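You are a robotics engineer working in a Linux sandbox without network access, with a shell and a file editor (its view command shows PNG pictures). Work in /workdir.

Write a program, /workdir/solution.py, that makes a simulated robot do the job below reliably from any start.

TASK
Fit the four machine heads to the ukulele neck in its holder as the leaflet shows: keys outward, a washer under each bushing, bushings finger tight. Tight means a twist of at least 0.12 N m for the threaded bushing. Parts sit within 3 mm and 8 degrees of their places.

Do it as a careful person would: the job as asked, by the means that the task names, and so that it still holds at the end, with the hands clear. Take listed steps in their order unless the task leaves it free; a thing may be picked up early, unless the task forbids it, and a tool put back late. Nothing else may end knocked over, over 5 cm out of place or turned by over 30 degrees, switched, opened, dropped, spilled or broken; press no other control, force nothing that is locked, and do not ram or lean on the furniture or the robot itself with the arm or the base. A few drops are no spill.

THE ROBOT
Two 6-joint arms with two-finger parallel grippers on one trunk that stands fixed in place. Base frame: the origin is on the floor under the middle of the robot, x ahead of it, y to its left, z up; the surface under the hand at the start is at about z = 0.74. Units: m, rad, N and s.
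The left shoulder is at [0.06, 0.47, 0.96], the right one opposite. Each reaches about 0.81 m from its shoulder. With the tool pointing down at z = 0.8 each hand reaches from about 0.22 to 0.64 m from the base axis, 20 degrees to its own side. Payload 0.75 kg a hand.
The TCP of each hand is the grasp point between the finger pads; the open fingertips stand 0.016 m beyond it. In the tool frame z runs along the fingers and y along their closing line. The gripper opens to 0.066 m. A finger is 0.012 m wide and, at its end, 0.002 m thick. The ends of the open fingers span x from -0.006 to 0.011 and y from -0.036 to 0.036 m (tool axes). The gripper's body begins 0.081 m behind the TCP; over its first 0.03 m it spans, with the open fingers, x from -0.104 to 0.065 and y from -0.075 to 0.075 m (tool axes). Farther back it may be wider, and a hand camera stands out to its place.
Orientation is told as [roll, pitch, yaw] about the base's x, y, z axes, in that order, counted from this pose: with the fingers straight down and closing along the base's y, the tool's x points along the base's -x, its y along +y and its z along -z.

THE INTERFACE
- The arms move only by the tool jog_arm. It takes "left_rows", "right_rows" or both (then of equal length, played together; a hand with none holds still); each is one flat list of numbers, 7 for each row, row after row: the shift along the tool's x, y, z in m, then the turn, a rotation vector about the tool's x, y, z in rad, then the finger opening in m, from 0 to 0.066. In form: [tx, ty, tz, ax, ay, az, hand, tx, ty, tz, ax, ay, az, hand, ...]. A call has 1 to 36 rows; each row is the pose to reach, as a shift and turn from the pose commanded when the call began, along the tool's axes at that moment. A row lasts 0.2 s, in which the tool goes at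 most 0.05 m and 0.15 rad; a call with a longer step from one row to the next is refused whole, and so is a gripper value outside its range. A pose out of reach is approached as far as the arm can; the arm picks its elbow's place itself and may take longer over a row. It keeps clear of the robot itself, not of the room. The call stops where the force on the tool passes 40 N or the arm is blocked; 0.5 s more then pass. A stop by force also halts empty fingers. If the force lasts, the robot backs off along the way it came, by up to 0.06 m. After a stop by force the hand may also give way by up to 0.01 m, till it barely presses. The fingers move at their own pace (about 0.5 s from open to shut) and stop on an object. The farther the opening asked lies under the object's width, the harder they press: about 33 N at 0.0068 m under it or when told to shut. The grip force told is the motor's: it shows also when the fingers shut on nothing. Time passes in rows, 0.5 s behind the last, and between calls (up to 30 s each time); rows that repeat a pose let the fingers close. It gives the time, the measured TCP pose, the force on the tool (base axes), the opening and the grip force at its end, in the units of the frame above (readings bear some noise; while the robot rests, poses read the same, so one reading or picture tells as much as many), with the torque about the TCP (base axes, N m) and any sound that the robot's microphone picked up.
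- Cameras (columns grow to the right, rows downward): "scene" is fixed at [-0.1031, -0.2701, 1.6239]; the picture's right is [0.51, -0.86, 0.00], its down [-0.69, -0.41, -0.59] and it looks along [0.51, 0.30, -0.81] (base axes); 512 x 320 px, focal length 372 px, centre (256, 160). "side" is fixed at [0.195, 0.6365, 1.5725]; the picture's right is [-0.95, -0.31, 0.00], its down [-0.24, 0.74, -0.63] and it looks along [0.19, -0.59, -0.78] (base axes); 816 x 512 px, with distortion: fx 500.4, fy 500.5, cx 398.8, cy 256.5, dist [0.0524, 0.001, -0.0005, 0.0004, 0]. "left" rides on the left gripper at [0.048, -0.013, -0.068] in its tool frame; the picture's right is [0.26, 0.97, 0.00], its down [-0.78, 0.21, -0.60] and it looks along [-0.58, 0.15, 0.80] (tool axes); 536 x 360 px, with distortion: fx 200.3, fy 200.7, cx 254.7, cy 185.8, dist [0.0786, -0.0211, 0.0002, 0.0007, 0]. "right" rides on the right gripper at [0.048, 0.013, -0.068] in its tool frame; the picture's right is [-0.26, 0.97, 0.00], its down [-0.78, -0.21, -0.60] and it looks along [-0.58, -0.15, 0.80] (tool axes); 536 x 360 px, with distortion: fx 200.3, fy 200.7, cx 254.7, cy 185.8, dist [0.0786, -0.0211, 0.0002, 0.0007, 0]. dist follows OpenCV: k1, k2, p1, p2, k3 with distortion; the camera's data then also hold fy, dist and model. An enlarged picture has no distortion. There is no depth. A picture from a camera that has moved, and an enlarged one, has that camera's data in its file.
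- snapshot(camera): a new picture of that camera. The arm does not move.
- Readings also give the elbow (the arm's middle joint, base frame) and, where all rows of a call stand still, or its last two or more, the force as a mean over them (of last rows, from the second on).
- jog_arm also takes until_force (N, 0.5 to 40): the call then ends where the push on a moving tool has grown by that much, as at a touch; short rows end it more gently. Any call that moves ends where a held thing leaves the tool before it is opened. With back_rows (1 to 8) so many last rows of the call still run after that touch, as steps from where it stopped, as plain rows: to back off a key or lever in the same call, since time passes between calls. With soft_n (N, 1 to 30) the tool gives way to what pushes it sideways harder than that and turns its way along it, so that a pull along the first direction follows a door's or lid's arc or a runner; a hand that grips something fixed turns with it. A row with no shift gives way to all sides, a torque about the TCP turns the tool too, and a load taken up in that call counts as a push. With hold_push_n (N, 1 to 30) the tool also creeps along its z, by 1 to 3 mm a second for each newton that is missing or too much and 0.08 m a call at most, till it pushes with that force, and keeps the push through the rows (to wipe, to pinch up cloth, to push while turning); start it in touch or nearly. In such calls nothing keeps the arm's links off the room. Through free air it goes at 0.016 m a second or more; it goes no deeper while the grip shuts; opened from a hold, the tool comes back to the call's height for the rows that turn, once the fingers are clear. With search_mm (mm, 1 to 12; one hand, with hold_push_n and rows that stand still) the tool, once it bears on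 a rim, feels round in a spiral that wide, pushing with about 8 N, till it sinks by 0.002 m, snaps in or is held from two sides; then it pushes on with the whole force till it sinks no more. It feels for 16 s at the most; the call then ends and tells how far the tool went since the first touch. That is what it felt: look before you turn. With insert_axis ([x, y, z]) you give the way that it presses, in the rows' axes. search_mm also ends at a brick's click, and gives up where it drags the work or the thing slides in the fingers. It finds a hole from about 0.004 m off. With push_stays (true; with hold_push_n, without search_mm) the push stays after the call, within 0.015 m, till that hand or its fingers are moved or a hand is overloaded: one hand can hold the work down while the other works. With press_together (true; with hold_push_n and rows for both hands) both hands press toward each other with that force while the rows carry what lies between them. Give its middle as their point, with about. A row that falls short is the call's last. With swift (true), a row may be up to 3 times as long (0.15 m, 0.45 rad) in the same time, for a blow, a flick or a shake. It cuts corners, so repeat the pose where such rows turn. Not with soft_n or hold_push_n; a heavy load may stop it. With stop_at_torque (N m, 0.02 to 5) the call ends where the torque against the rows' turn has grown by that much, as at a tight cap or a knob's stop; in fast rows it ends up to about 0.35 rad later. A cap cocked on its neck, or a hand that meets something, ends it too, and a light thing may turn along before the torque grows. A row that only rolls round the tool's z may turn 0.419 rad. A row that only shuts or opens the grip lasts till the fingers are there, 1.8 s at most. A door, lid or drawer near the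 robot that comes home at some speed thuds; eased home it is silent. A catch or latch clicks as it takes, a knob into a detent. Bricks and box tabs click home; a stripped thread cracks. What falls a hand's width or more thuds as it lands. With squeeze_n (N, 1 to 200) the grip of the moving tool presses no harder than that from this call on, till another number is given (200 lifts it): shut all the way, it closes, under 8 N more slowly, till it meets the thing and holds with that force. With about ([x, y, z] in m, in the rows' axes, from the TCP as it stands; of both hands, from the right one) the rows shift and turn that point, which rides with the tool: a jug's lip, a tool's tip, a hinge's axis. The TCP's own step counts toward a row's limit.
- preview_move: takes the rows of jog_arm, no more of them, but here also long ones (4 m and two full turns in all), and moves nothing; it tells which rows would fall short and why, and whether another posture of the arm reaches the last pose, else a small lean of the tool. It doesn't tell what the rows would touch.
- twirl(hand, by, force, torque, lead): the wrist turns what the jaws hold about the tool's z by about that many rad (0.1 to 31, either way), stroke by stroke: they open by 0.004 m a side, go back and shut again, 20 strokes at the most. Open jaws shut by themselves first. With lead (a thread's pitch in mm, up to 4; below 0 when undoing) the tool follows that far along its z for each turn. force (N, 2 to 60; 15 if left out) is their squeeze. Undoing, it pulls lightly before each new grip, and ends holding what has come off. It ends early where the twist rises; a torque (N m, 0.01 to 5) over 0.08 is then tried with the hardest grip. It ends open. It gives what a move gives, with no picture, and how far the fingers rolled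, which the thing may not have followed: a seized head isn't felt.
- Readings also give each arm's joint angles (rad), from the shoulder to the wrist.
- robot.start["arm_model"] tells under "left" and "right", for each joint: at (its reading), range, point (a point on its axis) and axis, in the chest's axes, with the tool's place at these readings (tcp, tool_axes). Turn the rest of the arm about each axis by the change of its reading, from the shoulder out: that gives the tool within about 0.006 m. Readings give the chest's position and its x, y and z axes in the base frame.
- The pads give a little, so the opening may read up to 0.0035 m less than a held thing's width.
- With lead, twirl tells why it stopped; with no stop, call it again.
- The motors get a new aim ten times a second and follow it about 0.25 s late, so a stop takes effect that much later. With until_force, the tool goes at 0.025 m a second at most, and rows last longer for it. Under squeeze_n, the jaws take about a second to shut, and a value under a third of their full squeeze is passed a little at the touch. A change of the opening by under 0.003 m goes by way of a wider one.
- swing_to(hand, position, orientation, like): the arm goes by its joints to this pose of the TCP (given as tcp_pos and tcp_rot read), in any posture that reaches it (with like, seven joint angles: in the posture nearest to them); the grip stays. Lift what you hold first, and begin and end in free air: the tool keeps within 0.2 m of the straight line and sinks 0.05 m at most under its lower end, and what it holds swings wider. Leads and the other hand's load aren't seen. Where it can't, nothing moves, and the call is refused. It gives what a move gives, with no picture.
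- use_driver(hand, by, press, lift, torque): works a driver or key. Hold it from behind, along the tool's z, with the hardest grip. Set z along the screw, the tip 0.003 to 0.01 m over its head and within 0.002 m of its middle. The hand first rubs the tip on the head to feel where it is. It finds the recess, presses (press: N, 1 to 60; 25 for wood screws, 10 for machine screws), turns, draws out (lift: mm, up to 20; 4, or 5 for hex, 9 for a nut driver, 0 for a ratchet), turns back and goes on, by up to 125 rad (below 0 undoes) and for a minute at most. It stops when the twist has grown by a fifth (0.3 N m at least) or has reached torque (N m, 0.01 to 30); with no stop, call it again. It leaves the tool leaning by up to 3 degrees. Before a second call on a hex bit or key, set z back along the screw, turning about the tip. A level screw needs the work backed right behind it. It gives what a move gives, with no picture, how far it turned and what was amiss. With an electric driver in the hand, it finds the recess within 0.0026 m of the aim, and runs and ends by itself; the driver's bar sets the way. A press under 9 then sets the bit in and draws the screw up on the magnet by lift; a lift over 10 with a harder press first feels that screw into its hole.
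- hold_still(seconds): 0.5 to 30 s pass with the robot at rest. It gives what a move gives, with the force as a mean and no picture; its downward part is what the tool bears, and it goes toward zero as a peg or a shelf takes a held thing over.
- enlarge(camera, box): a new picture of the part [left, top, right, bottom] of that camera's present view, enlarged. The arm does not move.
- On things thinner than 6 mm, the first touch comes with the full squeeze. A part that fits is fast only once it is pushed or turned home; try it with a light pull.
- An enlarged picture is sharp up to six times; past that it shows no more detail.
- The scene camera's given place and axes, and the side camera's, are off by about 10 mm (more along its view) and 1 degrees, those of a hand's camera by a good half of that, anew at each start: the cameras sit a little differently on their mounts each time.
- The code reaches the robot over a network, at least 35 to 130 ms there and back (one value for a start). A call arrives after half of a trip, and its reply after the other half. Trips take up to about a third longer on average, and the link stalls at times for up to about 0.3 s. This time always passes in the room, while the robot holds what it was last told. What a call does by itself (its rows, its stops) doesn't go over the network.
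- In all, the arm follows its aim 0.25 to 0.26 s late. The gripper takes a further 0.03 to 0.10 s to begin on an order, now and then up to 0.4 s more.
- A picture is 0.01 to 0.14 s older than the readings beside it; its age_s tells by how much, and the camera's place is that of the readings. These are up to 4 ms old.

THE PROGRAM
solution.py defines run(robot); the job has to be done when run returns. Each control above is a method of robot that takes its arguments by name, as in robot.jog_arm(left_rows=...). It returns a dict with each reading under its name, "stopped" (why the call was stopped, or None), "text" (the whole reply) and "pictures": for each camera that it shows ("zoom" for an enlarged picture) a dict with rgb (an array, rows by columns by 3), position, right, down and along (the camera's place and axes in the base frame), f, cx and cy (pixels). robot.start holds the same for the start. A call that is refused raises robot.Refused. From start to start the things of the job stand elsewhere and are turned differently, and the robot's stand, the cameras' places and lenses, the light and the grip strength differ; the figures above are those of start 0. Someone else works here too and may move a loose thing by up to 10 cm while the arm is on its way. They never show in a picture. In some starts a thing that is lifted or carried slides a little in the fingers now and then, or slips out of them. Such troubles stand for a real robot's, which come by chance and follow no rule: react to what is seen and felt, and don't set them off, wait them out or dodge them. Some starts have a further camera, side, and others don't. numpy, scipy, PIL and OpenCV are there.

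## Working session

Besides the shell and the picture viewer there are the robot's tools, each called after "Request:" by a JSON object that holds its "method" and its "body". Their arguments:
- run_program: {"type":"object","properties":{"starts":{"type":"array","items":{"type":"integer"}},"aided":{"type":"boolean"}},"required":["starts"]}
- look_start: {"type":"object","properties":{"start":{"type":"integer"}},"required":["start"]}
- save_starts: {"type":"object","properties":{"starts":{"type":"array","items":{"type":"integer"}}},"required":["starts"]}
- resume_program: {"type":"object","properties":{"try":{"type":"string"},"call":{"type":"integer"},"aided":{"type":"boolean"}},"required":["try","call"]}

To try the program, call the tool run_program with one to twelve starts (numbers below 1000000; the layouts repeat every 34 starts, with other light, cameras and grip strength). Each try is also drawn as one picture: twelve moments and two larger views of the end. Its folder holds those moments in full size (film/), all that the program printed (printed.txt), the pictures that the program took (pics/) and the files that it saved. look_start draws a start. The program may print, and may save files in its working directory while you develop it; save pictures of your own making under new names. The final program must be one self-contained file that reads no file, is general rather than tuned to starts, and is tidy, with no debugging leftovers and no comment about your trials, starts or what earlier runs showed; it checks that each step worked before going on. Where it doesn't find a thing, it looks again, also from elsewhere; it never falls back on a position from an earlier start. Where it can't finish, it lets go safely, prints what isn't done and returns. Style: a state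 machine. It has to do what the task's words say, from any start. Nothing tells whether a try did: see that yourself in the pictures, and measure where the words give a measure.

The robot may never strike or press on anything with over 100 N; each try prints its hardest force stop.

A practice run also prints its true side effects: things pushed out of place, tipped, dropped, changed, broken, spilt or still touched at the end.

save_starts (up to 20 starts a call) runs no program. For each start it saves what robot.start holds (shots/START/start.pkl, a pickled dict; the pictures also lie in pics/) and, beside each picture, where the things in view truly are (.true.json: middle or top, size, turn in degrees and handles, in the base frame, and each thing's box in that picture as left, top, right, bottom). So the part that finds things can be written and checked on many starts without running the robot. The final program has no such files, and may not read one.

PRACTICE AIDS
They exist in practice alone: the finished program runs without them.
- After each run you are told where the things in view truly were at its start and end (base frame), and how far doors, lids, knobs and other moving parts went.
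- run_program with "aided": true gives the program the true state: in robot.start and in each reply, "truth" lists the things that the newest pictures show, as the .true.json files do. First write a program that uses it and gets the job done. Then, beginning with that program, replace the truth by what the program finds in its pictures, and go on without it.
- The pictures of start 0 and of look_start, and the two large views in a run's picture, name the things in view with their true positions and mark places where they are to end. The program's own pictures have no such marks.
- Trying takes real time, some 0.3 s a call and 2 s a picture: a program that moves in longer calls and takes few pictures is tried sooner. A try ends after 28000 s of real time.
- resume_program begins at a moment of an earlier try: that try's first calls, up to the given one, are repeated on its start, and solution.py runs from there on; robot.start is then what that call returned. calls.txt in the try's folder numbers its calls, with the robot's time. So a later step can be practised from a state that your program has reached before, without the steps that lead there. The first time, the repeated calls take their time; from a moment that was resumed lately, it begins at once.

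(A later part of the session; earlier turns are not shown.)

```bash
cd /workdir && cat src/p8_job.py
```

```text
# ---------------------------------------------------------------------------------------------
# Handling: what one hand does with one part
# ---------------------------------------------------------------------------------------------

# For turning a bushing: the squeeze, the opening between strokes, and the opening that shows
# that the hexagon has stood still and forced the fingers apart, which takes over 0.2 N m.
SQUEEZE, LOOSE, FORCED = 20, 28 * MM, 17.5 * MM


def spanner(point, yaw, tilt):
    """The tool pose that grips the hexagon of a bushing at that point, just clear of the washer."""
    return pose(point) @ grasp((0, 0, BARREL + 1 + 4 * np.cos(tilt) + 5 * abs(np.sin(tilt))), yaw, tilt, 4)


class Hands(Bench):
    def seat(self, kind, post):
        """The pose of a part that is fitted right."""
        if kind is NECKS:
            return self.holder @ pose(Z * kind.seat)
        return self.holder @ level((*POSTS[post] * MM, kind.seat), np.sign(POSTS[post][1]) * np.pi / 2)

    def assembly(self, *without):
        return [part.body for part in self.parts if part.post is not None and part not in without]

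    # Looking

    def check_hold(self, arm, steady=False):
        """Measures how the part sits in the fingers. If it has to be steady, it must not have turned."""
        kind, tool = arm.part.kind, arm.tool
        view = arm.look(carry(arm.load, kind.shape.middle + (kind.shape.corners - kind.shape.middle) * 1.5))
        slides = sorted(itertools.product((0, -4, 4), (0, 4, 8, -4), (0, -15, 15, -35, 35)), key=lambda s: norm(s * np.array([4, 4, 1])))
        guesses = (shifted(turned(arm.load, turn(tool[:3, 1] * angle * DEG * (1 if kind.small else 0.15)), carry(tool, PAD)),
                           tool[:3, :3] @ [x, 0, z] * MM) for x, z, angle in slides)
        spread = [2 * MM, 1 * MM, 1.5 * MM, 1 * DEG, 4 * DEG, 3 * DEG]
        reaches = [2.5, 2, 1.5, 1, 0.7, 0.5, 0.5] if kind.small else [5, 4, 3, 2, 1.5, 1, 1]
        fit = best_fit(view, kind.shape, guesses, 0.5, spread, reaches, tool[:3, :3])
        log('inhand', kind.name, 'merit %.2f' % fit.merit, arm.gap, fmt(inverse(arm.load) @ fit.pose)); snap('inhand', view, (kind.shape, fit.pose))  #dev
        if fit.merit < 0.36:
            raise Setback(f"the {kind.name} isn't seen in the fingers")
        change, arm.held = norm(six(inverse(arm.load) @ fit.pose)[3:]), inverse(tool) @ fit.pose
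        if steady and change > 6 * DEG:
            raise Setback(f"the {kind.name} has turned in the fingers")

    def look_past(self, arm, points):
        """A view of some points, in which the part in the hand counts as standing in the way."""
        view = arm.look(points)
        view.blockers += [(arm.part.kind.shape.solids, arm.load)] if arm.part else []
        return view

    def sight_seat(self, arm, kind, post):
        """Where the camera sees a part's seat to be, and a close view of it."""
        seat, reaches = self.seat(kind, post), [3, 2, 1.5, 1, 0.7, 0.5, 0.5]
        if arm.part:
            self.check_hold(arm, steady=True)
        view = self.look_past(arm, carry(seat, around(0.045)))
        neck, head = self.fitted(NECKS), self.fitted(HEADS, post)
        shape, M = (HOLDER, self.holder) if kind is HEADS else (NECK, neck.pose)
        held = view.blockers[:]
        view.blockers += self.assembly(neck) + [(HEAD.solids, seat)] * (kind is HEADS and not arm.part)
        fit = Fit([view], shape, M, [1.5 * MM] * 3 + [0.4 * DEG] * 3, [4] + reaches)
        log('base', 'merit %.2f len %.2f' % (fit.merit, fit.length), fmt(inverse(M) @ fit.pose)); snap('base', view, (shape, fit.pose))  #dev
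        seat, seen = (carry(fit.pose @ inverse(M), seat[:3, 3]), True) if fit.merit > 0.3 else (seat[:3, 3], False)
        if kind is HEADS:
            view.blockers = held + self.assembly(head) + [(HOLDER.solids[:1], fit.pose)]
        else:
            view = self.look_past(arm, seat + np.vstack([around(0.014), around(0.007) + Z * kind.entry]))
            guess = pose(seat + Z * (kind.entry - POST * MM))
            top = Fit([view], POST_TOP, guess, [1 * MM, 1 * MM, 0.1 * MM] + [0.1 * DEG] * 3, [3, 2.5, 2, 1.5, 1, 0.7, 0.5, 0.4])
            log('post', 'merit %.2f len %.3f' % (top.merit, top.length), (top.pose - guess)[:3, 3] * 1000); snap('post', view, (POST_TOP, top.pose))  #dev
            if top.merit > (0.3 if seen else 0.55):
                seat, seen = seat + (top.pose - guess)[:3, 3], True
            view.blockers.append(([prism(ring(4.95), 36, POST)], top.pose))
        if not seen:
            raise Setback(f"the {kind.name}'s place isn't seen")
        return seat, view

    def sight_fitted(self, arm, part, post):
        """Looks for a part at a post. Returns its pose and its offset from its seat, or None."""
        kind = part.kind
        seat, view = self.sight_seat(arm, kind, post)
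        yaw = heading((part.pose if kind is BUSHINGS else self.seat(kind, post))[:, 0])
        heights = np.clip(part.pose[2, 3] - self.seat(kind, post)[2, 3], 0, 7 * MM), 0, 3 * MM, 6 * MM
        guesses = (level(seat + Z * height, yaw + spin * DEG) for height in heights
                   for spin in ((0, 20, -20) if kind is BUSHINGS else (0,)))
        fit = best_fit(view, kind.shape, guesses, 0.58, [1 * MM] * 2 + [3 * MM, 2 * DEG, 2 * DEG, 10 * DEG],
                       [3, 2.5, 2, 1.5, 1, 0.7, 0.5])
        offset = fit.pose[:3, 3] - seat
        log('fitted', kind.name, post, 'merit %.2f' % fit.merit, offset * 1000, 'lean %.1f yaw %.1f' % (lean(fit.pose) / DEG, wrap(heading(fit.pose[:, 0]) - yaw) / DEG)); snap('fitted', view, (kind.shape, fit.pose))  #dev
        return (fit.pose, offset) if fit.merit > kind.least * 0.9 else None

    def judge(self, arm, part, post):
        """Looks whether a part sits right at a post, and notes it. Tells if it is seen there at all."""
        kind, seen = part.kind, self.sight_fitted(arm, part, post)
        if seen:
            M, offset = seen
            sits = norm(offset[:2]) < 2.5 * MM and offset[2] < (8.5 if kind is BUSHINGS else 2.2) * MM and lean(M) < 5 * DEG
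            part.pose, part.post = pose(self.seat(kind, post)[:3, 3] + offset, M[:3, :3]), post if sits else None
            part.tight = part.tight and sits and offset[2] < 1.5 * MM
        return bool(seen)

    # Picking up and putting down

    def lookout(self, arm, part, goal):
        """The tool pose, a little short of a grasp and not much tilted, from which the camera sees the whole part."""
        steep = max(0.0, np.arcsin(-goal[2, 0]) - 32 * DEG)
        tool = goal @ turned(np.eye(4), turn(Y * steep), -Z * arm.chain.hand)
        tool[2, 3] = goal[2, 3] + 0.04
        room = self.terrain().hand_room(tool, arm.opening) if steep else np.inf
        return arm.within_reach(shifted(tool, Z * max(0.0, 0.015 - room)))

    def pick_up(self, arm, part, grip, opening):
        kind = part.kind
        self.use(arm)
        arm.grip(opening, squeeze_n=200)
        for _ in range(3):
            expected = part.pose @ grip
            self.travel(arm, self.lookout(arm, part, expected), blind=norm(arm.tool[:3, 3] - part.middle) > 0.12)
            if not (self.examine(arm, part) or self.second_look(part, [arm])):
                self.parts.remove(part)
                raise Setback(f"the {kind.name} is no longer there")
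            goal, terrain = part.pose @ grip, self.terrain(part)
            planned, needed = effort(arm, np.array([expected, goal]), (opening, kind.width), terrain, 11 * MM)
            if np.isinf(needed) or needed > min(planned, 20) + 3.5:
                raise Setback(f"the {kind.name} doesn't lie as it seemed to")
            if norm((goal - expected)[:3, 3]) < 5 * MM:
                break
        if norm((arm.tool - goal)[:2, 3]) > 0.012:
            self.travel(arm, shifted(goal, Z * 0.04))
        # Where the fingertips have next to no room, they feel for the ground.
        above = 2.5 * MM * (kind is WASHERS and terrain.hand_room(goal, kind.width, terrain.heights) < 1.5 * MM)
        arm.move(shifted(goal, Z * 0.02), shifted(goal, Z * above), pace=0.008)
        arm.hover(carry(goal, PAD), PAD, 0.7 * MM, above, 1.0 * MM, 8)
        if above:
            arm.sink(PAD, 5 * MM)
        arm.grip(0.0)
        log('gap', arm.gap, fmt(inverse(goal) @ arm.tool))  #dev
        if not -3.5 * MM < arm.gap - kind.width < 2.5 * MM:
            arm.grip(opening)
            self.parts.remove(part)
            raise Setback(f"the fingers missed the {kind.name}")
        if kind.flats and arm.gap < kind.width + 0.5 * MM:
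            closing = arm.tool[:3, 1]
            flat = max((part.pose[:3, :3] @ flat for flat in kind.flats), key=closing.dot)
            part.pose = turned(part.pose, swing(flat, closing), carry(goal, PAD))
        arm.part, arm.held, arm.picked_at = part, inverse(arm.tool) @ part.pose, goal
        arm.held[1, 3] -= carry(arm.held, carry(grip, PAD))[1]
        arm.lift(0.02)
        self.check_hold(arm)

    def bring(self, arm, goal, height, pace=0.008, **options):
        """Moves the held part in a straight line to some height over a pose."""
        arm.move(shifted(goal, Z * height) @ inverse(arm.held), pace=pace, **options)

    def carry_over(self, arm, goal, height):
        self.use(arm)
        self.travel(arm, shifted(goal, Z * height) @ inverse(arm.held))

    def let_go(self, arm):
        part = arm.part
        part.pose, arm.part = arm.load, None
        arm.grip(part.kind.opening)
        arm.lift(0.025, 0.008)
        return part

    def put_down(self, arm, goal):
        kind = arm.part.kind
        self.carry_over(arm, goal, 0.03)
        self.bring(arm, goal, 0.012)
        self.check_hold(arm, steady=True)
        if kind is WASHERS:
            board, view = self.loose(BOARDS)[0], self.look_past(arm, carry(goal, around(0.07)))
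            view.blockers += self.blockers(arm.part)
            fit = Fit([view], BOARD, board.pose, [2 * MM] * 2 + [1 * MM, 0.004, 0.004, 0.02], [4, 3, 2, 1.5, 1, 0.7, 0.7])
            log('board', 'merit %.2f' % fit.merit, fmt(inverse(board.pose) @ fit.pose)); snap('board', view, (BOARD, fit.pose))  #dev
            if fit.merit > 0.3:
                goal = pose((fit.pose @ inverse(board.pose) @ goal)[:3, 3], goal[:3, :3])
        self.bring(arm, goal, 2.5 * MM, 0.005)
        arm.hover(goal[:3, 3], arm.held[:3, 3], 0.8 * MM, 2 * MM, 1 * MM, 8)
        arm.sink(arm.held[:3, 3], 3.5 * MM)
        log('down', fmt(inverse(goal) @ arm.load))  #dev
        self.let_go(arm).pose = goal

    def put_back(self, arm):
        """Lets go, low over the place that it came from, of a part whose pose in the fingers isn't known."""
        if arm.gap > 1 * MM:
            self.travel(arm, shifted(arm.picked_at, Z * 0.04))
            arm.move(shifted(arm.picked_at, Z * 0.006), pace=0.005, learn=0)
        self.parts.remove(self.let_go(arm))

    # Fitting

    def enter(self, arm, goal, post):
        """Brings the held part past the entry of its place; returns its seat as seen."""
        kind = arm.part.kind
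        self.carry_over(arm, goal, kind.entry + 0.025)
        for attempt in range(12):
            if attempt % 3 == 0:
                self.bring(arm, goal, kind.entry + (8 if kind is HEADS else 16) * MM)
                seat = pose(self.sight_seat(arm, kind, post)[0], goal[:3, :3])
            aim = shifted(seat, (attempt > 1) * 0.6 * MM * np.array([np.cos(2.4 * attempt), np.sin(2.4 * attempt), 0]))
            self.bring(arm, aim, kind.entry + 3 * MM, 0.005)
            arm.hover(aim[:3, 3] + Z * kind.entry, arm.held[:3, 3], 0.35 * MM, 2.5 * MM)
            before = (arm.load - seat)[:3, 3] * 1000; J = arm.levers(arm.held[:3, 3]); before[:2] -= J[:2, 1] / J[2, 1] * (before[2] - kind.entry * 1000)  #dev
            arm.sink(arm.held[:3, 3], 10 * MM)
            log('SUNK', kind.name, arm.side, post, attempt, 'tilt %.0f' % (np.arccos(-arm.tool[2, 2]) / DEG), before, (arm.load - seat)[:3, 3] * 1000, 'in' if arm.load[2, 3] - seat[2, 3] < kind.entry - 3.2 * MM else 'BLOCKED')  #dev
            if arm.load[2, 3] - seat[2, 3] < kind.entry - 3.2 * MM:
                return seat
            arm.lift(0.011, 0.004)
        raise Setback(f"the {kind.name} doesn't go in")

    def fit_part(self, arm, goal, post):
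        kind = arm.part.kind
        seat = self.enter(arm, goal, post)
        if kind is WASHERS:
            # It is let go well centred, for the bushing to pass through, with the fingertips just clear.
            height = 2 * MM - carry(inverse(arm.held), hand_points(round(kind.width, 3))[0])[:, 2].min()
            self.bring(arm, seat, height, 0.005)
            arm.hover(seat[:3, 3] + Z * height, arm.held[:3, 3], 0.8 * MM)
            seat[:3, 3] = self.sight_seat(arm, kind, post)[0]
            arm.hover(seat[:3, 3] + Z * height, arm.held[:3, 3], 0.3 * MM, height=1.2 * MM)
        elif kind is BUSHINGS:
            self.bring(arm, seat, 4.5 * MM, 0.003, learn=0)
        log('release', (arm.load - seat)[:3, 3] * 1000)  #dev
        part = self.let_go(arm)
        part.pose = shifted(self.seat(kind, post), Z * 6 * MM * (kind is BUSHINGS))
        part.pose[:3, :3] = goal[:3, :3]
        self.parts.remove(part)
        if self.judge(arm, part, post):
            self.parts.append(part)
        if part.post is None:
            raise Setback(f"the {kind.name} doesn't sit right")

    def sight_neck(self, watcher, arm, guess):
        """The neck's pose, as the other hand's camera sees it over the holder."""
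        view = watcher.look(np.vstack([carry(guess, NECK.solids[0].corners), carry(self.holder, HOLDER.solids[1].corners)]))
        view.blockers.append((hand_solids(arm.gap) + PALM, arm.tool))
        neck = Fit([view], NECK, guess, [3 * MM] * 3 + [1 * DEG] * 3, [6, 5, 4, 3, 2, 1.5, 1, 0.7, 0.7])
        view.blockers += [(NECK.solids, neck.pose)] + self.assembly(self.fitted(NECKS))
        holder = Fit([view], HOLDER, self.holder, [1.5 * MM] * 3 + [0.3 * DEG] * 3, [3, 2, 1.5, 1, 0.7, 0.7])
        seen = self.holder @ inverse(holder.pose) @ neck.pose
        log('neck %.2f holder %.2f' % (neck.merit, holder.merit), 'off', fmt(inverse(self.seat(NECKS, 0)) @ seen), 'from guess', fmt(inverse(guess) @ seen)); snap('neck', view, (NECK, neck.pose), (HOLDER, holder.pose))  #dev
        if min(neck.merit, holder.merit) < 0.3:
            raise Setback("the neck isn't seen over the holder")
        return seen

    def fit_neck(self, arm, goal):
        watcher, entry = self.arms[1 - self.arms.index(arm)], NECKS.entry
        self.carry_over(arm, goal, entry + 0.025)
        self.bring(arm, goal, entry + 0.01)
        self.check_hold(arm)
        point = goal[:3, 3] + Z * 0.02
        tools = self.vantages(watcher, point, (0.2, 0.24), (14,), range(-40, 41, 10), range(0, 50, 5))
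        tools = tools[(tools[:, :3, 3] - point) @ goal[:3, 0] > 0.04]
        if not len(tools):
            raise Setback("the other hand can't watch the neck")
        self.out.add(watcher)
< truncated lines 257-268 >
...eld[:3, 3], 0.6 * MM)
            return height_seen() - height

        height_seen()
        for height, hover in ((entry + 5 * MM, True), (entry + 4 * MM, True), (entry - 6 * MM, False), (12 * MM, True)):
            if lower(height, hover) > 5 * MM and height < entry:
                raise Setback("the neck catches on the posts")
        for _ in range(4):
            lower(11 * MM, True)
            arm.hover(goal[:3, 3] + Z * 7.5 * MM, arm.held[:3, 3], 0.5 * MM, 3 * MM)
            arm.sink(arm.held[:3, 3], 12 * MM)
            if height_seen() < 4.5 * MM:
                break
        else:
            raise Setback("the neck catches on the heads")
        part = self.let_go(arm)
        part.pose = self.sight_neck(watcher, arm, goal)
        if norm((part.pose - goal)[:3, 3]) > 2.8 * MM or lean(part.pose) > 2 * DEG:
            raise Setback("the neck doesn't sit right")
        part.pose, part.post = level((*part.pose[:2, 3], goal[2, 3]), heading(part.pose[:, 0])), 0

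    # Screwing

    def room_to_turn(self, part):
        """The arm, the middle yaw and the tilt with which strokes of a sixth of a turn are easiest."""
        tilts, yaws = np.arange(-10, 56, 5) * DEG, np.arange(0, 360, 10) * DEG
        tools = np.array([[spanner(self.seat(BUSHINGS, part.post)[:3, 3], yaw, tilt) for yaw in yaws] for tilt in tilts])
        terrain = self.terrain(*(other for other in self.parts if other.kind.small and other.post == part.post))
        costs = np.array([effort(arm, tools, (LOOSE, BUSHINGS.width), terrain, 3 * MM) for arm in self.arms])
        costs = sum(np.roll(costs if abs(k) < 4 else np.minimum(costs, 20), k, axis=2) for k in range(-4, 5))
        if np.isinf(costs.min()):
            raise Setback("no hand has room to turn the bushing")
        arm, tilt, yaw = np.unravel_index(costs.argmin(), costs.shape)
        log('SPANNER', part.post, self.arms[arm].side, 'tilt', tilts[tilt] / DEG, 'yaw', yaws[yaw] / DEG, 'cost %.1f' % (costs.min() / 9))  #dev
        return self.arms[arm], yaws[yaw], tilts[tilt]

    def screw_down(self, part):
        """Turns a bushing, stroke by stroke, until it stands still on its seat and forces the fingers apart."""
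        arm, middle, tilt = self.room_to_turn(part)
        point, yaw, heights, forced = part.pose[:3, 3], middle, [], False

        def swing_round(to, opening, **options):
            nonlocal yaw
            yaws = np.linspace(yaw, to, int(abs(to - yaw) / (6.1 * DEG)) + 2)[1:]
            joints = arm.path([spanner(point, y, tilt) for y in yaws], 0.04)
            joints = [arm.command - arm.lead] * 2 * (opening != arm.opening) + joints + joints[-1:]
            arm.drive(joints, [opening] * len(joints), **options)
            yaw = to

        self.use(arm)
        arm.grip(LOOSE)
        self.travel(arm, shifted(spanner(point, yaw, tilt), Z * 0.03))
        while True:
            seen = self.sight_fitted(arm, part, part.post)
            if not seen:
                raise Setback("the bushing isn't seen on its post")
            point, height = seen[0][:3, 3], seen[1][2]
            part.pose = level(self.seat(BUSHINGS, part.post)[:3, 3] + Z * height, heading(seen[0][:, 0]))
            if forced and height < 1.3 * MM:
                break
            if len(heights) > 2 and heights[-3] - height < 0.8 * MM:
                raise Setback("the bushing doesn't go down")
            start = middle + 35 * DEG - (middle + 35 * DEG - heading(part.pose[:, 0])) % (60 * DEG)
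            if not heights:
                arm.move(spanner(point, yaw, tilt), pace=0.008)
            heights, forced = heights + [height], False
            for _ in range(7):
                swing_round(start, LOOSE)
                arm.hover(carry(spanner(point, yaw, tilt), PAD), PAD, 1.2 * MM, height=0.9 * MM, tries=6)
                for end in (middle, middle - 30 * DEG):
                    if end < yaw:
                        swing_round(end, 0.0, learn=0, squeeze_n=SQUEEZE)
                        log('  stroke', 'gap %.1f' % (arm.gap * 1000), 'torque', _rec.last[arm.side + '_torque'][2], (carry(arm.tool, PAD) - carry(spanner(point, yaw, tilt), PAD)) * 1000, _rec.last.get('sound', '')) #dev
                        forced = arm.gap > FORCED
                    if forced:
                        break
                if forced:
                    break
                part.pose = turned(part.pose, turn(Z * (yaw - start)), part.pose[:3, 3])
                point, start = point - Z * (start - yaw) / (2 * np.pi) * MM, middle + 30 * DEG
            swing_round(middle, LOOSE)
        part.tight = True
        arm.lift(0.03)


# ---------------------------------------------------------------------------------------------
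# The job, as a state machine
# ---------------------------------------------------------------------------------------------

State = enum.Enum("State", "CALIBRATE SURVEY CHOOSE PICK PLACE TIGHTEN INSPECT RECOVER GIVE_UP FINISH")
# So many setbacks and regrasps may follow one another without a part getting fitted.
PATIENCE = 12
PATIENCE = 7  #dev


class Job(Hands):
    """Each state is a method that returns the next state."""

    def __init__(self, robot):
        super().__init__(robot)
        self.calibrated, self.move, self.inspected = False, None, HEADS
        self.tries, self.setbacks, self.best = 0, 0, 0

    def slack_bushings(self):
        return [part for part in self.parts if part.kind is BUSHINGS and part.post is not None and not part.tight]

    def stage(self):
        """The kind of part whose turn it is."""
        return next((kind for kind in FITTINGS if self.open_posts(kind)), None)

    def next_move(self, kind):
        """The best move toward the open post that is hardest to get at."""
        planner, options = Planner(self.arms, kind, self.setbacks), []
        every = {part: planner.start(part, self.terrain(part)) for part in self.in_hand() or self.loose(kind)}
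        for post in self.open_posts(kind):
            yaws = np.arange(0, 360 if kind in (WASHERS, BUSHINGS) else 1, 10) * DEG
            goals = [self.seat(kind, post) @ level((0, 0, 0), yaw) for yaw in yaws]
            terrain = self.terrain(*self.loose(NECKS)) if kind is NECKS else self.terrain(self.fitted(HEADS, post))
            raised = shifted(np.array(goals), Z * 6 * MM * (kind in (WASHERS, BUSHINGS)))
            options.append((2 * planner.efforts(raised, terrain), goals, post))
        stops = between = None
        for final, goals, post in sorted(options, key=lambda option: -option[0][..., :-1].min()):
            # A part that lies askew at a post has to be taken off before any other goes there.
            askew = [part for part in self.loose(kind) if kind.small and part not in self.in_hand()
                     and norm((part.pose - goals[0])[:2, 3]) < 0.015]
            starts = {part: start for part, start in every.items() if not askew or part in askew}
            if not starts:
                continue
            move = planner.best(starts, goals, post, final + (0 if kind is self.stage() else np.inf))
            if move.cost > final.min() + 7:
                if stops is None:
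                    steepest = max(lean(planner.holding.load if planner.holding else part.pose) for part in every)
                    stops = self.stops(kind, steepest + 50 * DEG)
                    between = planner.efforts(stops, self.terrain()) if stops else None
                if stops:
                    move = min(move, planner.detour(starts, stops, between, final), key=lambda move: move.cost)
            if np.isfinite(move.cost):
                return move
        return None

    def stranded(self):
        """The loose parts that no hand could grip once the heads and the neck are in the way."""
        if self.fitted(NECKS):
            return []
        parts, fitted = [], []
        for loose, fixed in ((HEADS, HEADS), (BUSHINGS, NECKS)):
            fitted += [(fixed.shape.solids, self.seat(fixed, post)) for post in range(fixed.count)]
            terrain = self.terrain(*(part for part in self.parts if part.kind is not BOARDS), more=fitted)
            planner = Planner(self.arms, loose, 0)
            parts += [part for part in self.loose(loose) if np.isinf(planner.start(part, terrain).min())]
        return parts

    def keen_move(self, parts):
        """The best grasp of one of some parts that are hard to get at, with the fingers just wide enough."""
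        moves = []
        for part, arm in itertools.product(parts, self.arms):
            kind, (grips, costs) = part.kind, part.kind.keen_grasps
            costs = costs + effort(arm, part.pose @ grips, (kind.narrow, kind.width), self.terrain(part), 8 * MM)
            costs += 0.1 * self.setbacks * np.random.default_rng(self.setbacks).random(len(costs))
            moves.append(Move(costs.min(), part, arm, grips[costs.argmin()], kind.narrow))
        return min((move for move in moves if np.isfinite(move.cost)), key=lambda move: move.cost, default=None)

    def do_calibrate(self):
        self.calibrate()
        self.calibrated = True
        return State.SURVEY

    def do_survey(self):
        self.survey()
        return State.CHOOSE

    def do_choose(self):
        kind = self.stage()
        if self.slack_bushings():
            return State.TIGHTEN
        if kind is not self.inspected and kind is not WASHERS:
            return State.INSPECT
        if kind is None:
            return State.FINISH
        if not self.loose(kind):
            raise Setback(f"no {kind.name} was found")
        if self.in_hand():
            self.move = self.next_move(self.in_hand()[0].kind)
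        else:
            self.move = self.keen_move(self.stranded()) or self.next_move(kind) or self.keen_move(self.loose(kind))
        if self.move is None:
            for arm in self.arms:
                if arm.part:
                    self.put_back(arm)
            self.parts = [part for part in self.parts if part not in self.loose(kind)]
            raise Setback(f"no {kind.name} can be taken to its place")
        m = self.move; log('PLAN', m.part.kind.name, m.arm.side, 'post', m.post, 'cost %.1f' % m.cost, 'held' if m.arm.part else 'from %s lean %.0f tilt %.0f' % (m.part.middle * 1000, lean(m.part.pose) / DEG, np.arccos(-(m.part.pose @ m.grip)[2, 2]) / DEG), 'KEEN' if m.goal is None else 'to %s lean %.0f' % (m.goal[:3, 3] * 1000, lean(m.goal) / DEG))  #dev
        return State.PLACE if self.in_hand() else State.PICK

    def do_pick(self):
        self.pick_up(self.move.arm, self.move.part, self.move.grip, self.move.opening)
        return State.CHOOSE

    def do_place(self):
        _, part, arm, _, _, goal, post = self.move
        if post is None:
            self.tries += 1
            self.put_down(arm, goal)
        elif part.kind is NECKS:
            self.fit_neck(arm, goal)
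        else:
            self.fit_part(arm, goal, post)
        return State.CHOOSE

    def do_tighten(self):
        self.screw_down(self.slack_bushings()[0])
        return State.CHOOSE

    def do_inspect(self):
        """Looks at what is uppermost at each post, and whether a lost part has landed there."""
        doubts = []
        for post in range(4):
            for kind in (BUSHINGS, WASHERS) if self.fitted(NECKS) else (HEADS,):
                part = self.fitted(kind, post)
                if part or kind is self.stage() and self.missing([kind]):
                    doubts.append((part or Part(kind, self.seat(kind, post)), post))
                if part:
                    break
        arm = self.arms[0]
        self.use(arm)
        arm.grip(WIDE)
        point = self.holder[:3, 3] + Z * 0.04
        tools = self.vantages(arm, point, (0.17,), (18,), range(-90, 91, 15), range(5, 41, 5))
        for tool in varied(arm, tools, 3):
            self.travel(arm, tool, blind=True)
            for part, post in doubts[:]:
                known = part in self.parts
                if self.judge(arm, part, post) and (part.post is not None or not known):
                    doubts.remove((part, post))
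                    self.parts += [part] * (not known)
            if not any(part in self.parts for part, _ in doubts):
                break
        self.parts = [part for part in self.parts if (part, part.post) not in doubts]
        self.inspected = self.stage()
        return State.SURVEY if self.inspected and self.missing([self.inspected]) else State.CHOOSE

    def do_recover(self):
        """Takes the hands out of the work, and finds out what they hold."""
        for arm in self.arms:
            if arm not in self.out:
                continue
            if not arm.part and arm.opening < 0.02:
                arm.grip(min(arm.gap + 0.012, WIDE))
            if not arm.part or arm.gap > 1 * MM:
                arm.lift(np.clip(0.86 - arm.tool[2, 3], 0.005, 0.045), 0.008)
            if arm.part:
                try:
                    self.check_hold(arm)
                except Setback:
                    self.put_back(arm)
        if not self.calibrated:
            return State.CALIBRATE
        if self.in_hand():
            return State.CHOOSE
        if self.missing([BOARDS]):
            return State.SURVEY
        return State.INSPECT if self.missing([self.stage() or BUSHINGS]) or self.slack_bushings() else State.CHOOSE

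    def do_give_up(self):
        for arm in self.arms:
            if arm.part:
                self.put_back(arm)
        return State.FINISH

    def do_finish(self):
        for arm in self.arms:
            if not arm.part and arm.opening < 0.02:
                arm.grip(LOOSE)
            self.park(arm)

    def run(self):
        state = State.CALIBRATE
        for _ in range(1000):
            log('STATE', state.name, 'time', _rec.time, 'cpu %.0f' % time.process_time())  #dev
            try:
                state = getattr(self, "do_" + state.name.lower())()
            except Setback as setback:
                print(f"{state.name.capitalize()}: {setback}.")
                log('SETBACK', setback)  #dev
                self.tries, self.setbacks = self.tries + 1, self.setbacks + 1
                state = {State.GIVE_UP: State.FINISH, State.FINISH: None}.get(state, State.RECOVER)
            done = sum((part.post is not None) + part.tight for part in self.parts)
            if done > self.best:
                self.best, self.tries = done, 0
            if state is None:
                break
            if self.tries > PATIENCE and state is not State.FINISH:
                state = State.GIVE_UP
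        left = [f"{kind.name}: {len(self.open_posts(kind))} not fitted" for kind in FITTINGS if self.open_posts(kind)]
        left += [f"bushing: {len(self.slack_bushings())} not tight"] * bool(self.slack_bushings())
        print("Not done - " + "; ".join(left) + "." if left else "Done: all parts are fitted and the bushings are tight.")


def run(robot):
    Job(robot).run()
```

```bash
cd /workdir && cat dev/fake.py && tail -30 tmp/fake17.txt | cut -c1-200
```

```text
"""dry run of the logic: python3 dev/fake.py [-v] [-d seed] layouts..."""
import os,sys
os.environ["OMP_NUM_THREADS"]=os.environ["OPENBLAS_NUM_THREADS"]="1"
sys.path[:0]=['/workdir/tmp']
exec(compile(open('/workdir/dev/lib.py').read(),'/workdir/dev/lib.py','exec')); exec(open('/workdir/dev/rec.py').read())
from lay import things
snap=lambda *a:None
HOLD,LEAF=pickle.load(open('/workdir/tmp/holders2.pkl','rb'))
class World:
    class Refused(Exception): pass
    def __init__(w,s,seed):
        w.start=pickle.load(open('/workdir/shots/%d/start.pkl'%s,'rb')); w.n=0; w.time=0; w.pics=0; w.last=w.start; w.rng=np.random.default_rng(seed+s); w.trouble=seed
        w.arms={k:Arm(w,k) for k in('left','right')}; w.H=HOLD[s]; w.L=level(w.H[:3,3]+[.17,.1,0],-np.pi/2); w.P=[]; w.hits={}
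        for a in w.arms.values(): a.aim=a.q.copy(); a.cmd=a.chain.forward(a.q)[0]; a.turning=None
        for t in things(s):
            c=np.array([*t['centre'][:2],.74]); y=t['yaw']*DEG; n=t['name']
            if n=='machine head': w.P.append(Part(HEADS,level(c,y+np.pi/2)@pose((-.0168,0,0))))
            if n=='washer': w.P.append(Part(WASHERS,level(c+Z*0.018,0)))
            if n=='threaded bushing':
                M=level(c+Z*(t['foot_top_z'][0]-.74)*(t['tilt']==0),y+30*DEG)@BUSHINGS.rests[{0:0,180:1,90:2}[int(round(t['tilt']/90)*90)]]; w.P.append(Part(BUSHINGS,M))
            if 'neck' in n: w.P.append(Part(NECKS,level(c,y)@pose((0.156,0,0))))
            if n=='washer board': w.P.append(Part(BOARDS,level(c,y)))
            if n=='leaflet' and c[1]<.4: w.L=level(c,y)@pose((0,-.088,0))
        w.L=LEAF.get(s,w.L)
    def terrain(w,*out): return Terrain(.74,[(PLATFORM,np.eye(4)),(HOLDER.solids+TAIL.solids,w.H),(LEAFLET_STEPS,w.L)]+[p.body for p in w.P if p not in out])
    def seat(w,kind,post): return w.H@(pose(Z*kind.seat) if kind is NECKS else pose((*POSTS[post]*MM,kind.seat)))
    def drop(w,p):
        for post in range(p.kind.count):
            S=w.seat(p.kind,post)
            if norm((p.pose-S)[:2,3])<.003 and lean(p.pose)<.1: p.pose=level(S[:3,3]+Z*.006*(p.kind is BUSHINGS),heading(p.pose[:,0])); p.post=post; return
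        rest=min(p.kind.rests,key=lambda r:abs(lean(r)-lean(p.pose))); R=swing(p.pose[:3,:3]@(p.kind.like(rest,p.pose) if 0 else rest)[2,:3],Z) if lean(rest)<.1 or lean(rest)>3 else np.eye(3)
        p.pose=turned(p.pose,R,p.middle); T=w.terrain(p); pts=carry(p.pose,p.kind.shape.points); p.pose=shifted(p.pose,-Z*T.above(pts,T.heights).min())
    def scatter(w,p,at):
        T=w.terrain(p)
        for k in range(300):
            M=level(np.r_[at[:2]+w.rng.uniform(-1,1,2)*(.05+k/3000),.74],w.rng.uniform(0,7) if p.kind.small else heading(p.pose[:,0]))@p.kind.rests[w.rng.integers(len(p.kind.rests))]
            if M[0,3]>.22 and T.above(carry(M,p.kind.shape.points),T.medium).min()>-1e-3: p.pose=M; log('** scattered',p.kind.name,p.middle*1000,lean(M)/DEG); return
    def jog_arm(w,left_rows=None,right_rows=None,**o):
        side='left' if left_rows else 'right'; a=w.arms[side]; rows=np.reshape(left_rows or right_rows,(-1,7)); assert 1<=len(rows)<=36; w.n+=1; w.time+=.2*len(rows)+.6; O=B=a.cmd; stop=None; text=''; had=a.part
        other=[b for b in w.arms.values() if b is not a][0]
        T=w.terrain(a.part,*[p for p in w.P if p.kind.small and norm(p.middle[:2]-carry(a.tool,PAD)[:2])<.02])
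        for r in rows:
            M=O@nudge(r[:6]); d=six(inverse(B)@M); B=M
            if norm(d[:3])>.05 or norm(d[3:])>.15 or not 0<=r[6]<=.066: raise w.Refused('row too long')
            a.aim=a.chain.solve(M,a.aim); a.cmd=M; e=norm(a.chain.error(a.aim,M)[0][:3])
            if e>.003: text+='short by %.4f m '%e
            before=a.tool; a.q=np.clip(a.q,a.aim-TRAIL,a.aim+TRAIL); tool=a.tool; w.sh=max(getattr(w,"sh",0),a.q[1]); w.wp=min(getattr(w,"wp",9),a.q[4])
            if r[6]>.002:
                if a.part: p=a.part; a.part=None; w.drop(p)
                a.gap=r[6]; a.turning=None
            elif a.gap>.002 and not a.part and not a.turning:
                pad=carry(tool,PAD); a.gap=0
                for p in w.P:
                    if p.kind is not BOARDS and not a.turning and not a.part and not (p.post is not None and any(o.post is not None and FITTINGS.index(o.kind)>FITTINGS.index(p.kind) and (o.post==p.post or o.kind is NECKS) for o in w.P)) and norm(carry(p.pose,p.kind.grasps[::7]@np.r_[PAD,1]@np.eye(4)[:,:3])-pad).min()<.0075:
                        a.gap=p.kind.width-.001
                        if p.kind is BUSHINGS and p.post is not None: a.turning=p; a.slip=0
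                        else: a.part=p; a.held=inverse(tool)@p.pose; p.post=None
            if a.turning:
                p=a.turning; d=turn_vector(tool[:3,:3]@before[:3,:3].T)[2]
                if p.pose[2,3]>w.seat(BUSHINGS,0)[2,3]: p.pose=shifted(turned(p.pose,turn(Z*d),p.middle),Z*d/2/np.pi*MM)
                else: a.slip+=d; a.gap=.0196*np.cos(abs(wrap(a.slip-30*DEG,60*DEG)))-.0006; p.tight=True
            if a.part:
                a.part.pose=tool@a.held
                if w.trouble and a.part.pose[2,3]>.8 and w.rng.random()<.0015: p=a.part; a.part=None; a.gap=0; w.scatter(p,p.pose[:3,3]); stop='slipped out'; break
                if w.trouble and w.rng.random()<.003: a.held=turned(a.held,turn(Y*w.rng.normal()*(.2 if a.part.kind.small else .02)),PAD); log('** slid')
            if a.part: T=w.terrain(a.part,*[p for p in w.P if p.kind.small and norm(p.middle[:2]-carry(a.tool,PAD)[:2])<.02]) if r is rows[0] or a.part is not had else T; had=a.part
            room=min(T.room(tool,P,T.heights) for P in hand_points(round(float(a.gap),3)))
            if a.part and norm((a.part.pose-w.H)[:2,3])>.05: room=min(room,T.room(a.part.pose,a.part.kind.shape.points[::5],T.heights)+.003)
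            if room<-.0015: w.hits[w.n]=round(room*1000,1); log('** HIT',side,room*1000,tool[:3,3])
            near=norm(carry(tool,hand_points(.03)[1][::5])[:,None]-carry(other.tool,hand_points(.03)[1][::5])).min()
            if near<.03: w.hits[w.n]='hands %.0f'%(near*1000)
        r=dict(stopped=stop,text=text,time=w.time)
        for k,b in w.arms.items():
            R=b.tool[:3,:3]@DOWN; r.update({k+'_tcp_pos':b.tool[:3,3],k+'_tcp_rot':[np.arctan2(R[2,1],R[2,2]),-np.arcsin(R[2,0]),np.arctan2(R[1,0],R[0,0])],k+'_joint angles':np.insert(b.q,2,0),k+'_finger_gap':b.gap,k+'_torque':[0,0,0]})
        w.last=r; return r
    def enlarge(w,camera,box):
        L=w.arms[camera].lens; k=536/(box[2]-box[0]); w.pics+=1; w.n+=1
        return dict(pictures=dict(zoom=dict(rgb=np.zeros((357,536,3),np.uint8),f=L['f']*k,cx=(L['cx']-box[0])*k,cy=(L['cy']-box[1])*k)))
class Fit:
    def __init__(f,views,shape,guess,spread,reaches,axes=None):
        C=[W.H] if shape is HOLDER else [p.kind.like(p.pose,guess) for p in W.P if p.kind.shape is (HEAD if shape is POST_TOP else shape)]
        if shape is POST_TOP: C=[pose(M[:3,3]) for M in C]
        d=lambda M:norm(carry(M,shape.middle)-carry(guess,shape.middle))+norm(six(inverse(M)@guess)[3:])*min(shape.size,.05)/2
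        M=min(C,key=d); ok=d(M)<reaches[0]*1.7*MM; f.pose=shifted(M,W.rng.normal(size=3)*1e-4) if ok else guess
        P=carry(f.pose,shape.points); share=views[0].shows(P).mean(); f.length=share*shape.lengths.sum()*.6; f.merit=f.quality=.8 if ok and share>.05 else .1
def spot(self,view,kind,middle,half,ground,floor=0):
    return [f for p in W.P if p.kind is kind and (abs((p.middle if kind.small else p.pose[:3,3])-middle)[:2]<half).all() for f in [kind.fit(view,p.pose)] if f.merit>.5]
Bench.spot=spot
def calibrate(self): self.holder,self.leaflet=W.H,W.L
Bench.calibrate=calibrate
A=sys.argv[1:]; seed=int(A.pop(A.index('-d')+1)) if '-d' in A else 0
for s in [int(a) for a in A if a.isdigit()] if __name__=='__main__' else []:
    W=_rec=World(s,seed); _log=open('/workdir/tmp/fake%d.txt'%s,'w'); t=time.process_time(); print('==',s,flush=True)
    try: run(W)
    except Exception: traceback.print_exc(limit=-3)
    _log.close(); L=open('/workdir/tmp/fake%d.txt'%s).read()
    print("   sh %.3f wp %.2f"%(W.sh,W.wp),"calls",W.n,'pics',W.pics,'sim %.0f cpu %.0f'%(W.time,time.process_time()-t),'fitted',sum(p.post is not None for p in W.P),'tight',sum(p.tight for p in W.P),'relays',len(re.findall('] down',L)),'maxcost',max(map(float,re.findall(r'PLAN.*cost ([\d.]+)',L)),default=0),'spanner',re.findall(r'SPANNER \d (\w)\w+ tilt (-?\d+)',L),'hits',dict(list(W.hits.items())[:6]),flush=True)
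[1004] STATE CHOOSE time 1543.6000000000042 cpu 72
[1004] SETBACK no bushing can be taken to its place
[1004] STATE RECOVER time 1543.6000000000042 cpu 72
[1005] STATE INSPECT time 1544.6000000000042 cpu 72
[1009] base merit 0.80 len 0.22 [-0.1   0.12  0.12] mm [0. 0. 0.] deg
[1010] post merit 0.80 len 0.184 [-0.21 -0.16 -0.19]
[1010] fitted bushing 0 merit 0.80 [-0.    0.15  0.14] lean 0.0 yaw 0.0
[1011] base merit 0.80 len 0.27 [-0.21  0.26 -0.13] mm [0. 0. 0.] deg
[1012] post merit 0.80 len 0.184 [-0.25 -0.15  0.26]
[1012] fitted bushing 1 merit 0.80 [-0.04 -0.23 -0.19] lean 0.0 yaw 0.0
[1013] base merit 0.80 len 0.48 [-0.1  -0.02  0.1 ] mm [0. 0. 0.] deg
[1014] post merit 0.80 len 0.184 [ 0.15 -0.08 -0.06]
[1014] fitted bushing 2 merit 0.80 [-0.07 -0.05  0.04] lean 0.0 yaw 0.0
[1015] base merit 0.80 len 0.48 [0.01 0.27 0.13] mm [0. 0. 0.] deg
[1016] post merit 0.80 len 0.184 [-0.17  0.13  0.  ]
[1016] fitted bushing 3 merit 0.10 [0. 0. 0.] lean 0.0 yaw 0.0
[1017] base merit 0.80 len 0.50 [-0.08  0.44  0.02] mm [0. 0. 0.] deg
[1018] post merit 0.80 len 0.184 [-0.55 -0.07  0.07]
[1018] fitted washer 3 merit 0.80 [ 0.07 -0.08 -0.16] lean 0.0 yaw 0.0
[1018] STATE SURVEY time 1553.6000000000042 cpu 72
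[1021] candidate washer board merit 0.80 lean 0
[1022] examine washer board merit 0.80 len 1045 lean 0 [ 355.85 -153.75  749.05] [ 0.26  0.04 -0.  ] mm [0. 0. 0.] deg 
[1024] tile [ 0.61 -0.04  0.74] right 377 110 913
[1024] candidate bushing merit 0.80 lean 0
[1025] examine bushing merit 0.80 len 278 lean 0 [613.95  18.01 746.86] [-0.02 -0.07 -0.25] mm [0. 0. 0.] deg [(0, 0.8), (0, 0.8)]
[1025] STOCK [('washer board', [356, -154, 749], 0, 0.8), ('bushing', [614, 18, 747], 0, 0.8)]
[1025] STATE CHOOSE time 1564.4000000000042 cpu 73
[1025] SETBACK no bushing can be taken to its place
[1025] STATE GIVE_UP time 1564.4000000000042 cpu 73
[1025] STATE FINISH time 1564.4000000000042 cpu 73
```

```bash
cd /workdir && cat src/p6_parts.py
```

```text
# ---------------------------------------------------------------------------------------------
# Parts, and the choice of grasps that gets them to their places
# ---------------------------------------------------------------------------------------------


def grasp(point, yaw, tilt, depth, roll=0.0):
    """The tool pose that has a point between the pads' middles, that far behind their ends."""
    R = attitude(yaw, tilt) @ turn(X * roll)
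    return pose(np.array(point) * MM - R @ np.array([3.5, 0, 16 - depth]) * MM, R)


def grasps(holds, yaws, tilts, rolls=(0,)):
    """Tool poses in a part's frame, with their costs. A hold is a point, a depth and a cost; a yaw has a cost too."""
    choices = list(itertools.product(holds, yaws.items(), tilts, rolls))
    return (np.array([grasp(point, yaw * DEG, tilt * DEG, depth, roll * DEG)
                      for (point, depth, _), (yaw, _), tilt, roll in choices]),
            np.array([hold[2] + yaw[1] for hold, yaw, _, _ in choices], float))


def resting(shape, down):
    """The pose of a shape that lies on the origin with that direction of its own downward."""
    R = swing(unit(down), -Z) if down[2] < 0.99 else turn(X * np.pi)
    return pose(-Z * (shape.corners @ R[2]).min(), R)


class Kind:
    """A sort of loose thing and how it is recognised.

    downs are its directions that may face the table, period is the turn after which it looks the same,
    grain is the fineness of the search for it and least the merit that a fit of it must have.
    outline is the part of its shape that is sought first.
    """

    def __init__(self, name, count, shape, downs, period, grain, least, outline=None):
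        self.name, self.count, self.shape, self.outline = name, count, shape, outline or shape
        self.period, self.grain, self.least, self.small = period * DEG, grain * MM, least, shape.size < 0.05
        self.rests = [resting(shape, down) for down in downs]
        step = min((4 if self.small else 2.4) * self.grain / shape.size, 15 * DEG)
        self.lies = [spun(rest, np.arange(0, self.period if abs(rest[2, 2]) > 0.99 else 2 * np.pi, step))
                     for rest in self.rests]

    def fit(self, view, guess):
        """The fit of a thing that lies about there."""
        pixel = norm(carry(guess, self.shape.middle) - view.camera[:3, 3]) / view.f
        reaches = np.maximum(np.array([3, 2.5, 2, 1.5, 1, 0.7, 0.7]) * self.grain, 2 * pixel) / MM
        fit = Fit([view], self.shape, guess, [3 * self.grain] * 2 + [0.5 * MM, 0.004, 0.004, 0.15], reaches)
        fit.kind, fit.evidence = self, (fit.merit - 0.25) * fit.length
        return fit

    def like(self, M, other):
        """Of the poses that look the same as M, the one most like another."""
        angle = heading(M[:3, :3].T @ other[:3, 0])
        return M @ level((0, 0, 0), angle - wrap(angle, self.period))


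class Fitting(Kind):
    """A sort of part: also how it is gripped, and its heights in the holder when seated and when it enters.

    ways are the arguments of grasps(), and keen are those that differ for a part that is hard to get at.
    flats are the headings of the faces that the fingers turn toward themselves as they shut.
    """

    def __init__(self, *looks, width, seat, entry, keen, flats=(), **ways):
        super().__init__(*looks)
        self.width, self.opening, self.narrow = width * MM, min((width + 15) * MM, WIDE), (width + 9) * MM
        self.seat, self.entry = seat * MM, (entry - seat) * MM
        self.flats = [turn(Z * angle * DEG) @ X for angle in flats]
        self.grasps, self.costs = grasps(**ways)
        self.keen_ways = {**ways, **keen}

    def keen_grasps(self):
        return grasps(**self.keen_ways)


def any_yaw(step):
    return dict.fromkeys(range(0, 360, step), 0)


BOARDS = Kind("washer board", 1, BOARD, [-Z], 360, 2.5, 0.45, Shape(BOARD.solids[:1], step=3))
HEADS = Fitting("machine head", 4, HEAD, [-Z, Y, -Y, -X, (0.668, 0, 0.744)], 360, 1.0, 0.36,
                width=9.9, seat=PLATE, entry=NEST,
                holds=[((0, 0, 36), 8, 0)], yaws=any_yaw(10), tilts=range(-70, 71, 10),
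                keen=dict(holds=[((0, 0, 36), 8, 0), ((0, 0, 40), 4, 1.5)], yaws=any_yaw(5), tilts=range(-70, 71, 2)))
NECKS = Fitting("neck", 1, NECK, [-Z], 360, 2.5, 0.6, Shape(NECK.solids[::2], step=2.5),
                width=48, seat=PLATE + BODY, entry=PLATE + POST, flats=(90, 270),
                holds=[((-157, 0, 15), 9, 0), ((-142, 0, 15), 9, 0.7), ((-172, 0, 15), 9, 0.7)],
                yaws={0: 0, 180: 0}, tilts=range(-30, 31, 5), keen=dict(rolls=np.arange(-11, 12, 2)))
WASHERS = Fitting("washer", 4, WASHER, [-Z], 10, 0.7, 0.6,
                  width=21, seat=PLATE + BODY + HEADSTOCK, entry=PLATE + POST,
                  holds=[((0, 0, 0.8), 2.5, 0), ((0, 0, 0.8), 0.3, 3)], yaws=any_yaw(10), tilts=range(-45, 46, 5),
                  keen=dict(yaws=any_yaw(5), tilts=range(-50, 51, 2)))
BUSHINGS = Fitting("bushing", 4, BUSHING, [-Z, Z, Y, (0, 0.931, -0.366)], 60, 0.7, 0.42,
                   width=17, seat=PLATE + BODY + HEADSTOCK + WASHER_TOP - BARREL, entry=PLATE + POST,
                   flats=range(30, 360, 60), holds=[((0, 0, 10.2), 4, 0), ((0, 0, 6), 4, 1.5)],
                   yaws={yaw: yaw % 60 / 20 for yaw in range(0, 360, 30)}, tilts=range(-180, 180, 5),
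                   keen=dict(holds=[((0, 0, 10.2), 4, 0), ((0, 0, 6), 4, 1.5), ((0, 0, 12), 3, 0.5), ((0, 0, 12.5), 1, 2)],
                             yaws=any_yaw(5), tilts=range(-180, 180, 2)))
FITTINGS = HEADS, NECKS, WASHERS, BUSHINGS
# The board is easily taken to lie the other way round, and one fret for another.
MIX_UPS = {BOARDS: spun(np.eye(4), (0, np.pi)), NECKS: [pose(X * shift * MM) for shift in range(-30, 31, 10)]}


class Part:
    """A thing with its pose; once it is fitted, post is the number of its post.

    merit tells how well it was seen at the last close look, and sight from which direction.
    """

    def __init__(self, kind, M):
        self.kind, self.pose, self.post, self.tight = kind, M, None, False
        self.merit, self.sight = 0.0, Z

    @property
    def body(self):
        return self.kind.shape.solids, self.pose

    @property
    def middle(self):
        return carry(self.pose, self.kind.shape.middle)


def effort(arm, tools, gaps, terrain, slack=0.0):
    """How awkward each of these tool poses is; infinite where it can't be taken. Slack cuts into the margins."""
    cost = np.full(tools.shape[:-2], np.inf)
    upright = (tools[..., 2, 2] < -np.cos(56 * DEG + 20 * slack)) & (abs(tools[..., 2, 1]) < np.sin(12 * DEG))
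    keys = np.round(tools[upright].reshape(-1, 16) @ np.sqrt(np.arange(16.0) + np.pi), 12)
    _, first, same = np.unique(keys, return_index=True, return_inverse=True)
    tools, costs = tools[upright][first], np.full(len(first), np.inf)
    fit = arm.reaches(tools, 3 * MM - slack) & arm.reaches(shifted(tools, Z * 0.04), 3 * MM - slack)
    room = np.zeros(len(tools))
    for gap in gaps:
        room[fit] = np.minimum(room[fit], terrain.hand_room(tools[fit], gap, terrain.fine))
        fit &= room >= -slack / 2
    tools = tools[fit]
    costs[fit] = ((np.arccos(-tools[:, 2, 2].clip(-1, 1)) / (30 * DEG)) ** 2 + 10 * abs(tools[:, 2, 1])
                  + np.maximum(0.04 - arm.spare(shifted(tools, Z * 0.02)), 0) / 0.03
                  + sum(~arm.reaches(tools, margin * MM) for margin in (2, 0, -2, -4)) - room[fit] / MM
                  + 0.3 * (1 + (tools[:, :3, 0] * unit(arm.wrist(tools))).sum(1))
                  + 1.5 * (terrain.hand_room(tools, max(gaps), terrain.medium) < 0))
    cost[upright] = costs[same]
    return cost


Move = collections.namedtuple("Move", "cost part arm grip opening goal post", defaults=(None, None))


class Planner:
    """Finds the cheapest next move of a kind of part, on its way to a post.

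    Where no grasp suits both ends, the part goes by way of stops, where it is put down and gripped anew.
    """

    def __init__(self, arms, kind, whim):
        self.arms, self.kind, self.grasps = arms, kind, kind.grasps
        self.costs = kind.costs + whim * np.random.default_rng(whim).random((2, len(kind.costs))) / 2
        self.holding = next((arm for arm in arms if arm.part), None)

    def efforts(self, poses, terrain):
        """The effort at each of a part's poses, for each arm and each grasp; the last is the one that is held."""
        poses, gaps = np.array(poses)[:, None], (self.kind.opening, self.kind.width)
        efforts = np.full((len(poses), 2, len(self.grasps) + 1), np.inf)
        for k, arm in enumerate(self.arms):
            efforts[:, k, :-1] = effort(arm, poses @ self.grasps, gaps, terrain) + self.costs[k]
            if arm is self.holding:
                efforts[:, k, -1:] = effort(arm, poses @ inverse(arm.held), gaps, terrain, 6 * MM)
        return efforts

    def start(self, part, terrain):
        if not self.holding:
            return self.efforts([part.pose], terrain)[0]
        efforts = np.full((2, len(self.grasps) + 1), np.inf)
        efforts[self.arms.index(self.holding), -1] = 0
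        return efforts

    def best(self, starts, goals, post, onward):
        """The best move of one of the parts to one of the goals, from where the rest of the way costs onward."""
        moves = []
        for part, start in starts.items():
            total = start + onward
            goal, arm, grip = np.unravel_index(total.argmin(), total.shape)
            grip = self.grasps[grip % len(self.grasps)]
            moves.append(Move(total.min(), part, self.arms[arm], grip, self.kind.opening, goals[goal], post))
        return min(moves, key=lambda move: move.cost)

    def detour(self, starts, stops, between, final):
        """The best move to a stop, given the efforts there and at the final goals."""
        onward = final.min(0)
        for _ in range(4):
            by_stop = between + 4 + (between + onward).min((1, 2), keepdims=True)
            onward = np.minimum(onward, by_stop.min(0))
        return self.best(starts, stops, None, by_stop)
```

```bash
cd /workdir && grep -n -B12 -A6 "isn't seen in the fingers" tmp/fake17.txt | cut -c1-200 | head -60
```

```text
41-[50] tile [ 0.21 -0.29  0.74] right 408 28 181
42-[52] tile [ 0.62 -0.28  0.74] right 396 91 153
43-[52] candidate machine head merit 0.80 lean 0
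44-[53] examine machine head merit 0.80 len 954 lean 0 [ 630.98 -214.13  765.11] [ 0.26 -0.14 -0.17] mm [0. 0. 0.] deg 
45-[53] STOCK [('washer board', [356, -154, 749], 0, 0.8), ('neck', [313, 211, 754], 0, 0.8), ('machine head', [468, -102, 765], 0, 0.8), ('bushing', [270, -171, 747], 0, 0.8), ('washer', [332, -86, 7
46-[53] STATE CHOOSE time 75.80000000000001 cpu 37
47-[53] PLAN bushing left post None cost 9.9 from [614.04  17.93 746.63] lean 0 tilt 42 KEEN
48-[53] STATE PICK time 75.80000000000001 cpu 38
49-[57] examine bushing merit 0.80 len 278 lean 0 [614.04  17.93 746.63] [-0.22 -0.06  0.32] mm [0. 0. 0.] deg [(0, 0.8), (0, 0.8)]
50-[59]   hover [-0. -0. -0.]
51-[60] gap 0.016 [-0. -0.  0.] mm [0. 0. 0.] deg
52-[62] inhand bushing merit 0.10 0.016 [0. 0. 0.] mm [0. 0. 0.] deg
53:[62] SETBACK the bushing isn't seen in the fingers
54-[62] STATE RECOVER time 91.20000000000002 cpu 39
55-[64] inhand bushing merit 0.10 0.016 [0. 0. 0.] mm [0. 0. 0.] deg
56-[68] STATE CHOOSE time 100.00000000000001 cpu 39
57-[68] PLAN machine head right post 0 cost 6.9 from [ 444.84 -209.95  765.  ] lean 0 tilt 40 to [530.  43. 758.] lean 0
58-[68] STATE PICK time 100.00000000000001 cpu 39
59-[72] examine machine head merit 0.80 len 954 lean 0 [ 444.84 -209.95  765.  ] [ 0.05 -0.24 -0.13] mm [0. 0. 0.] deg 
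```

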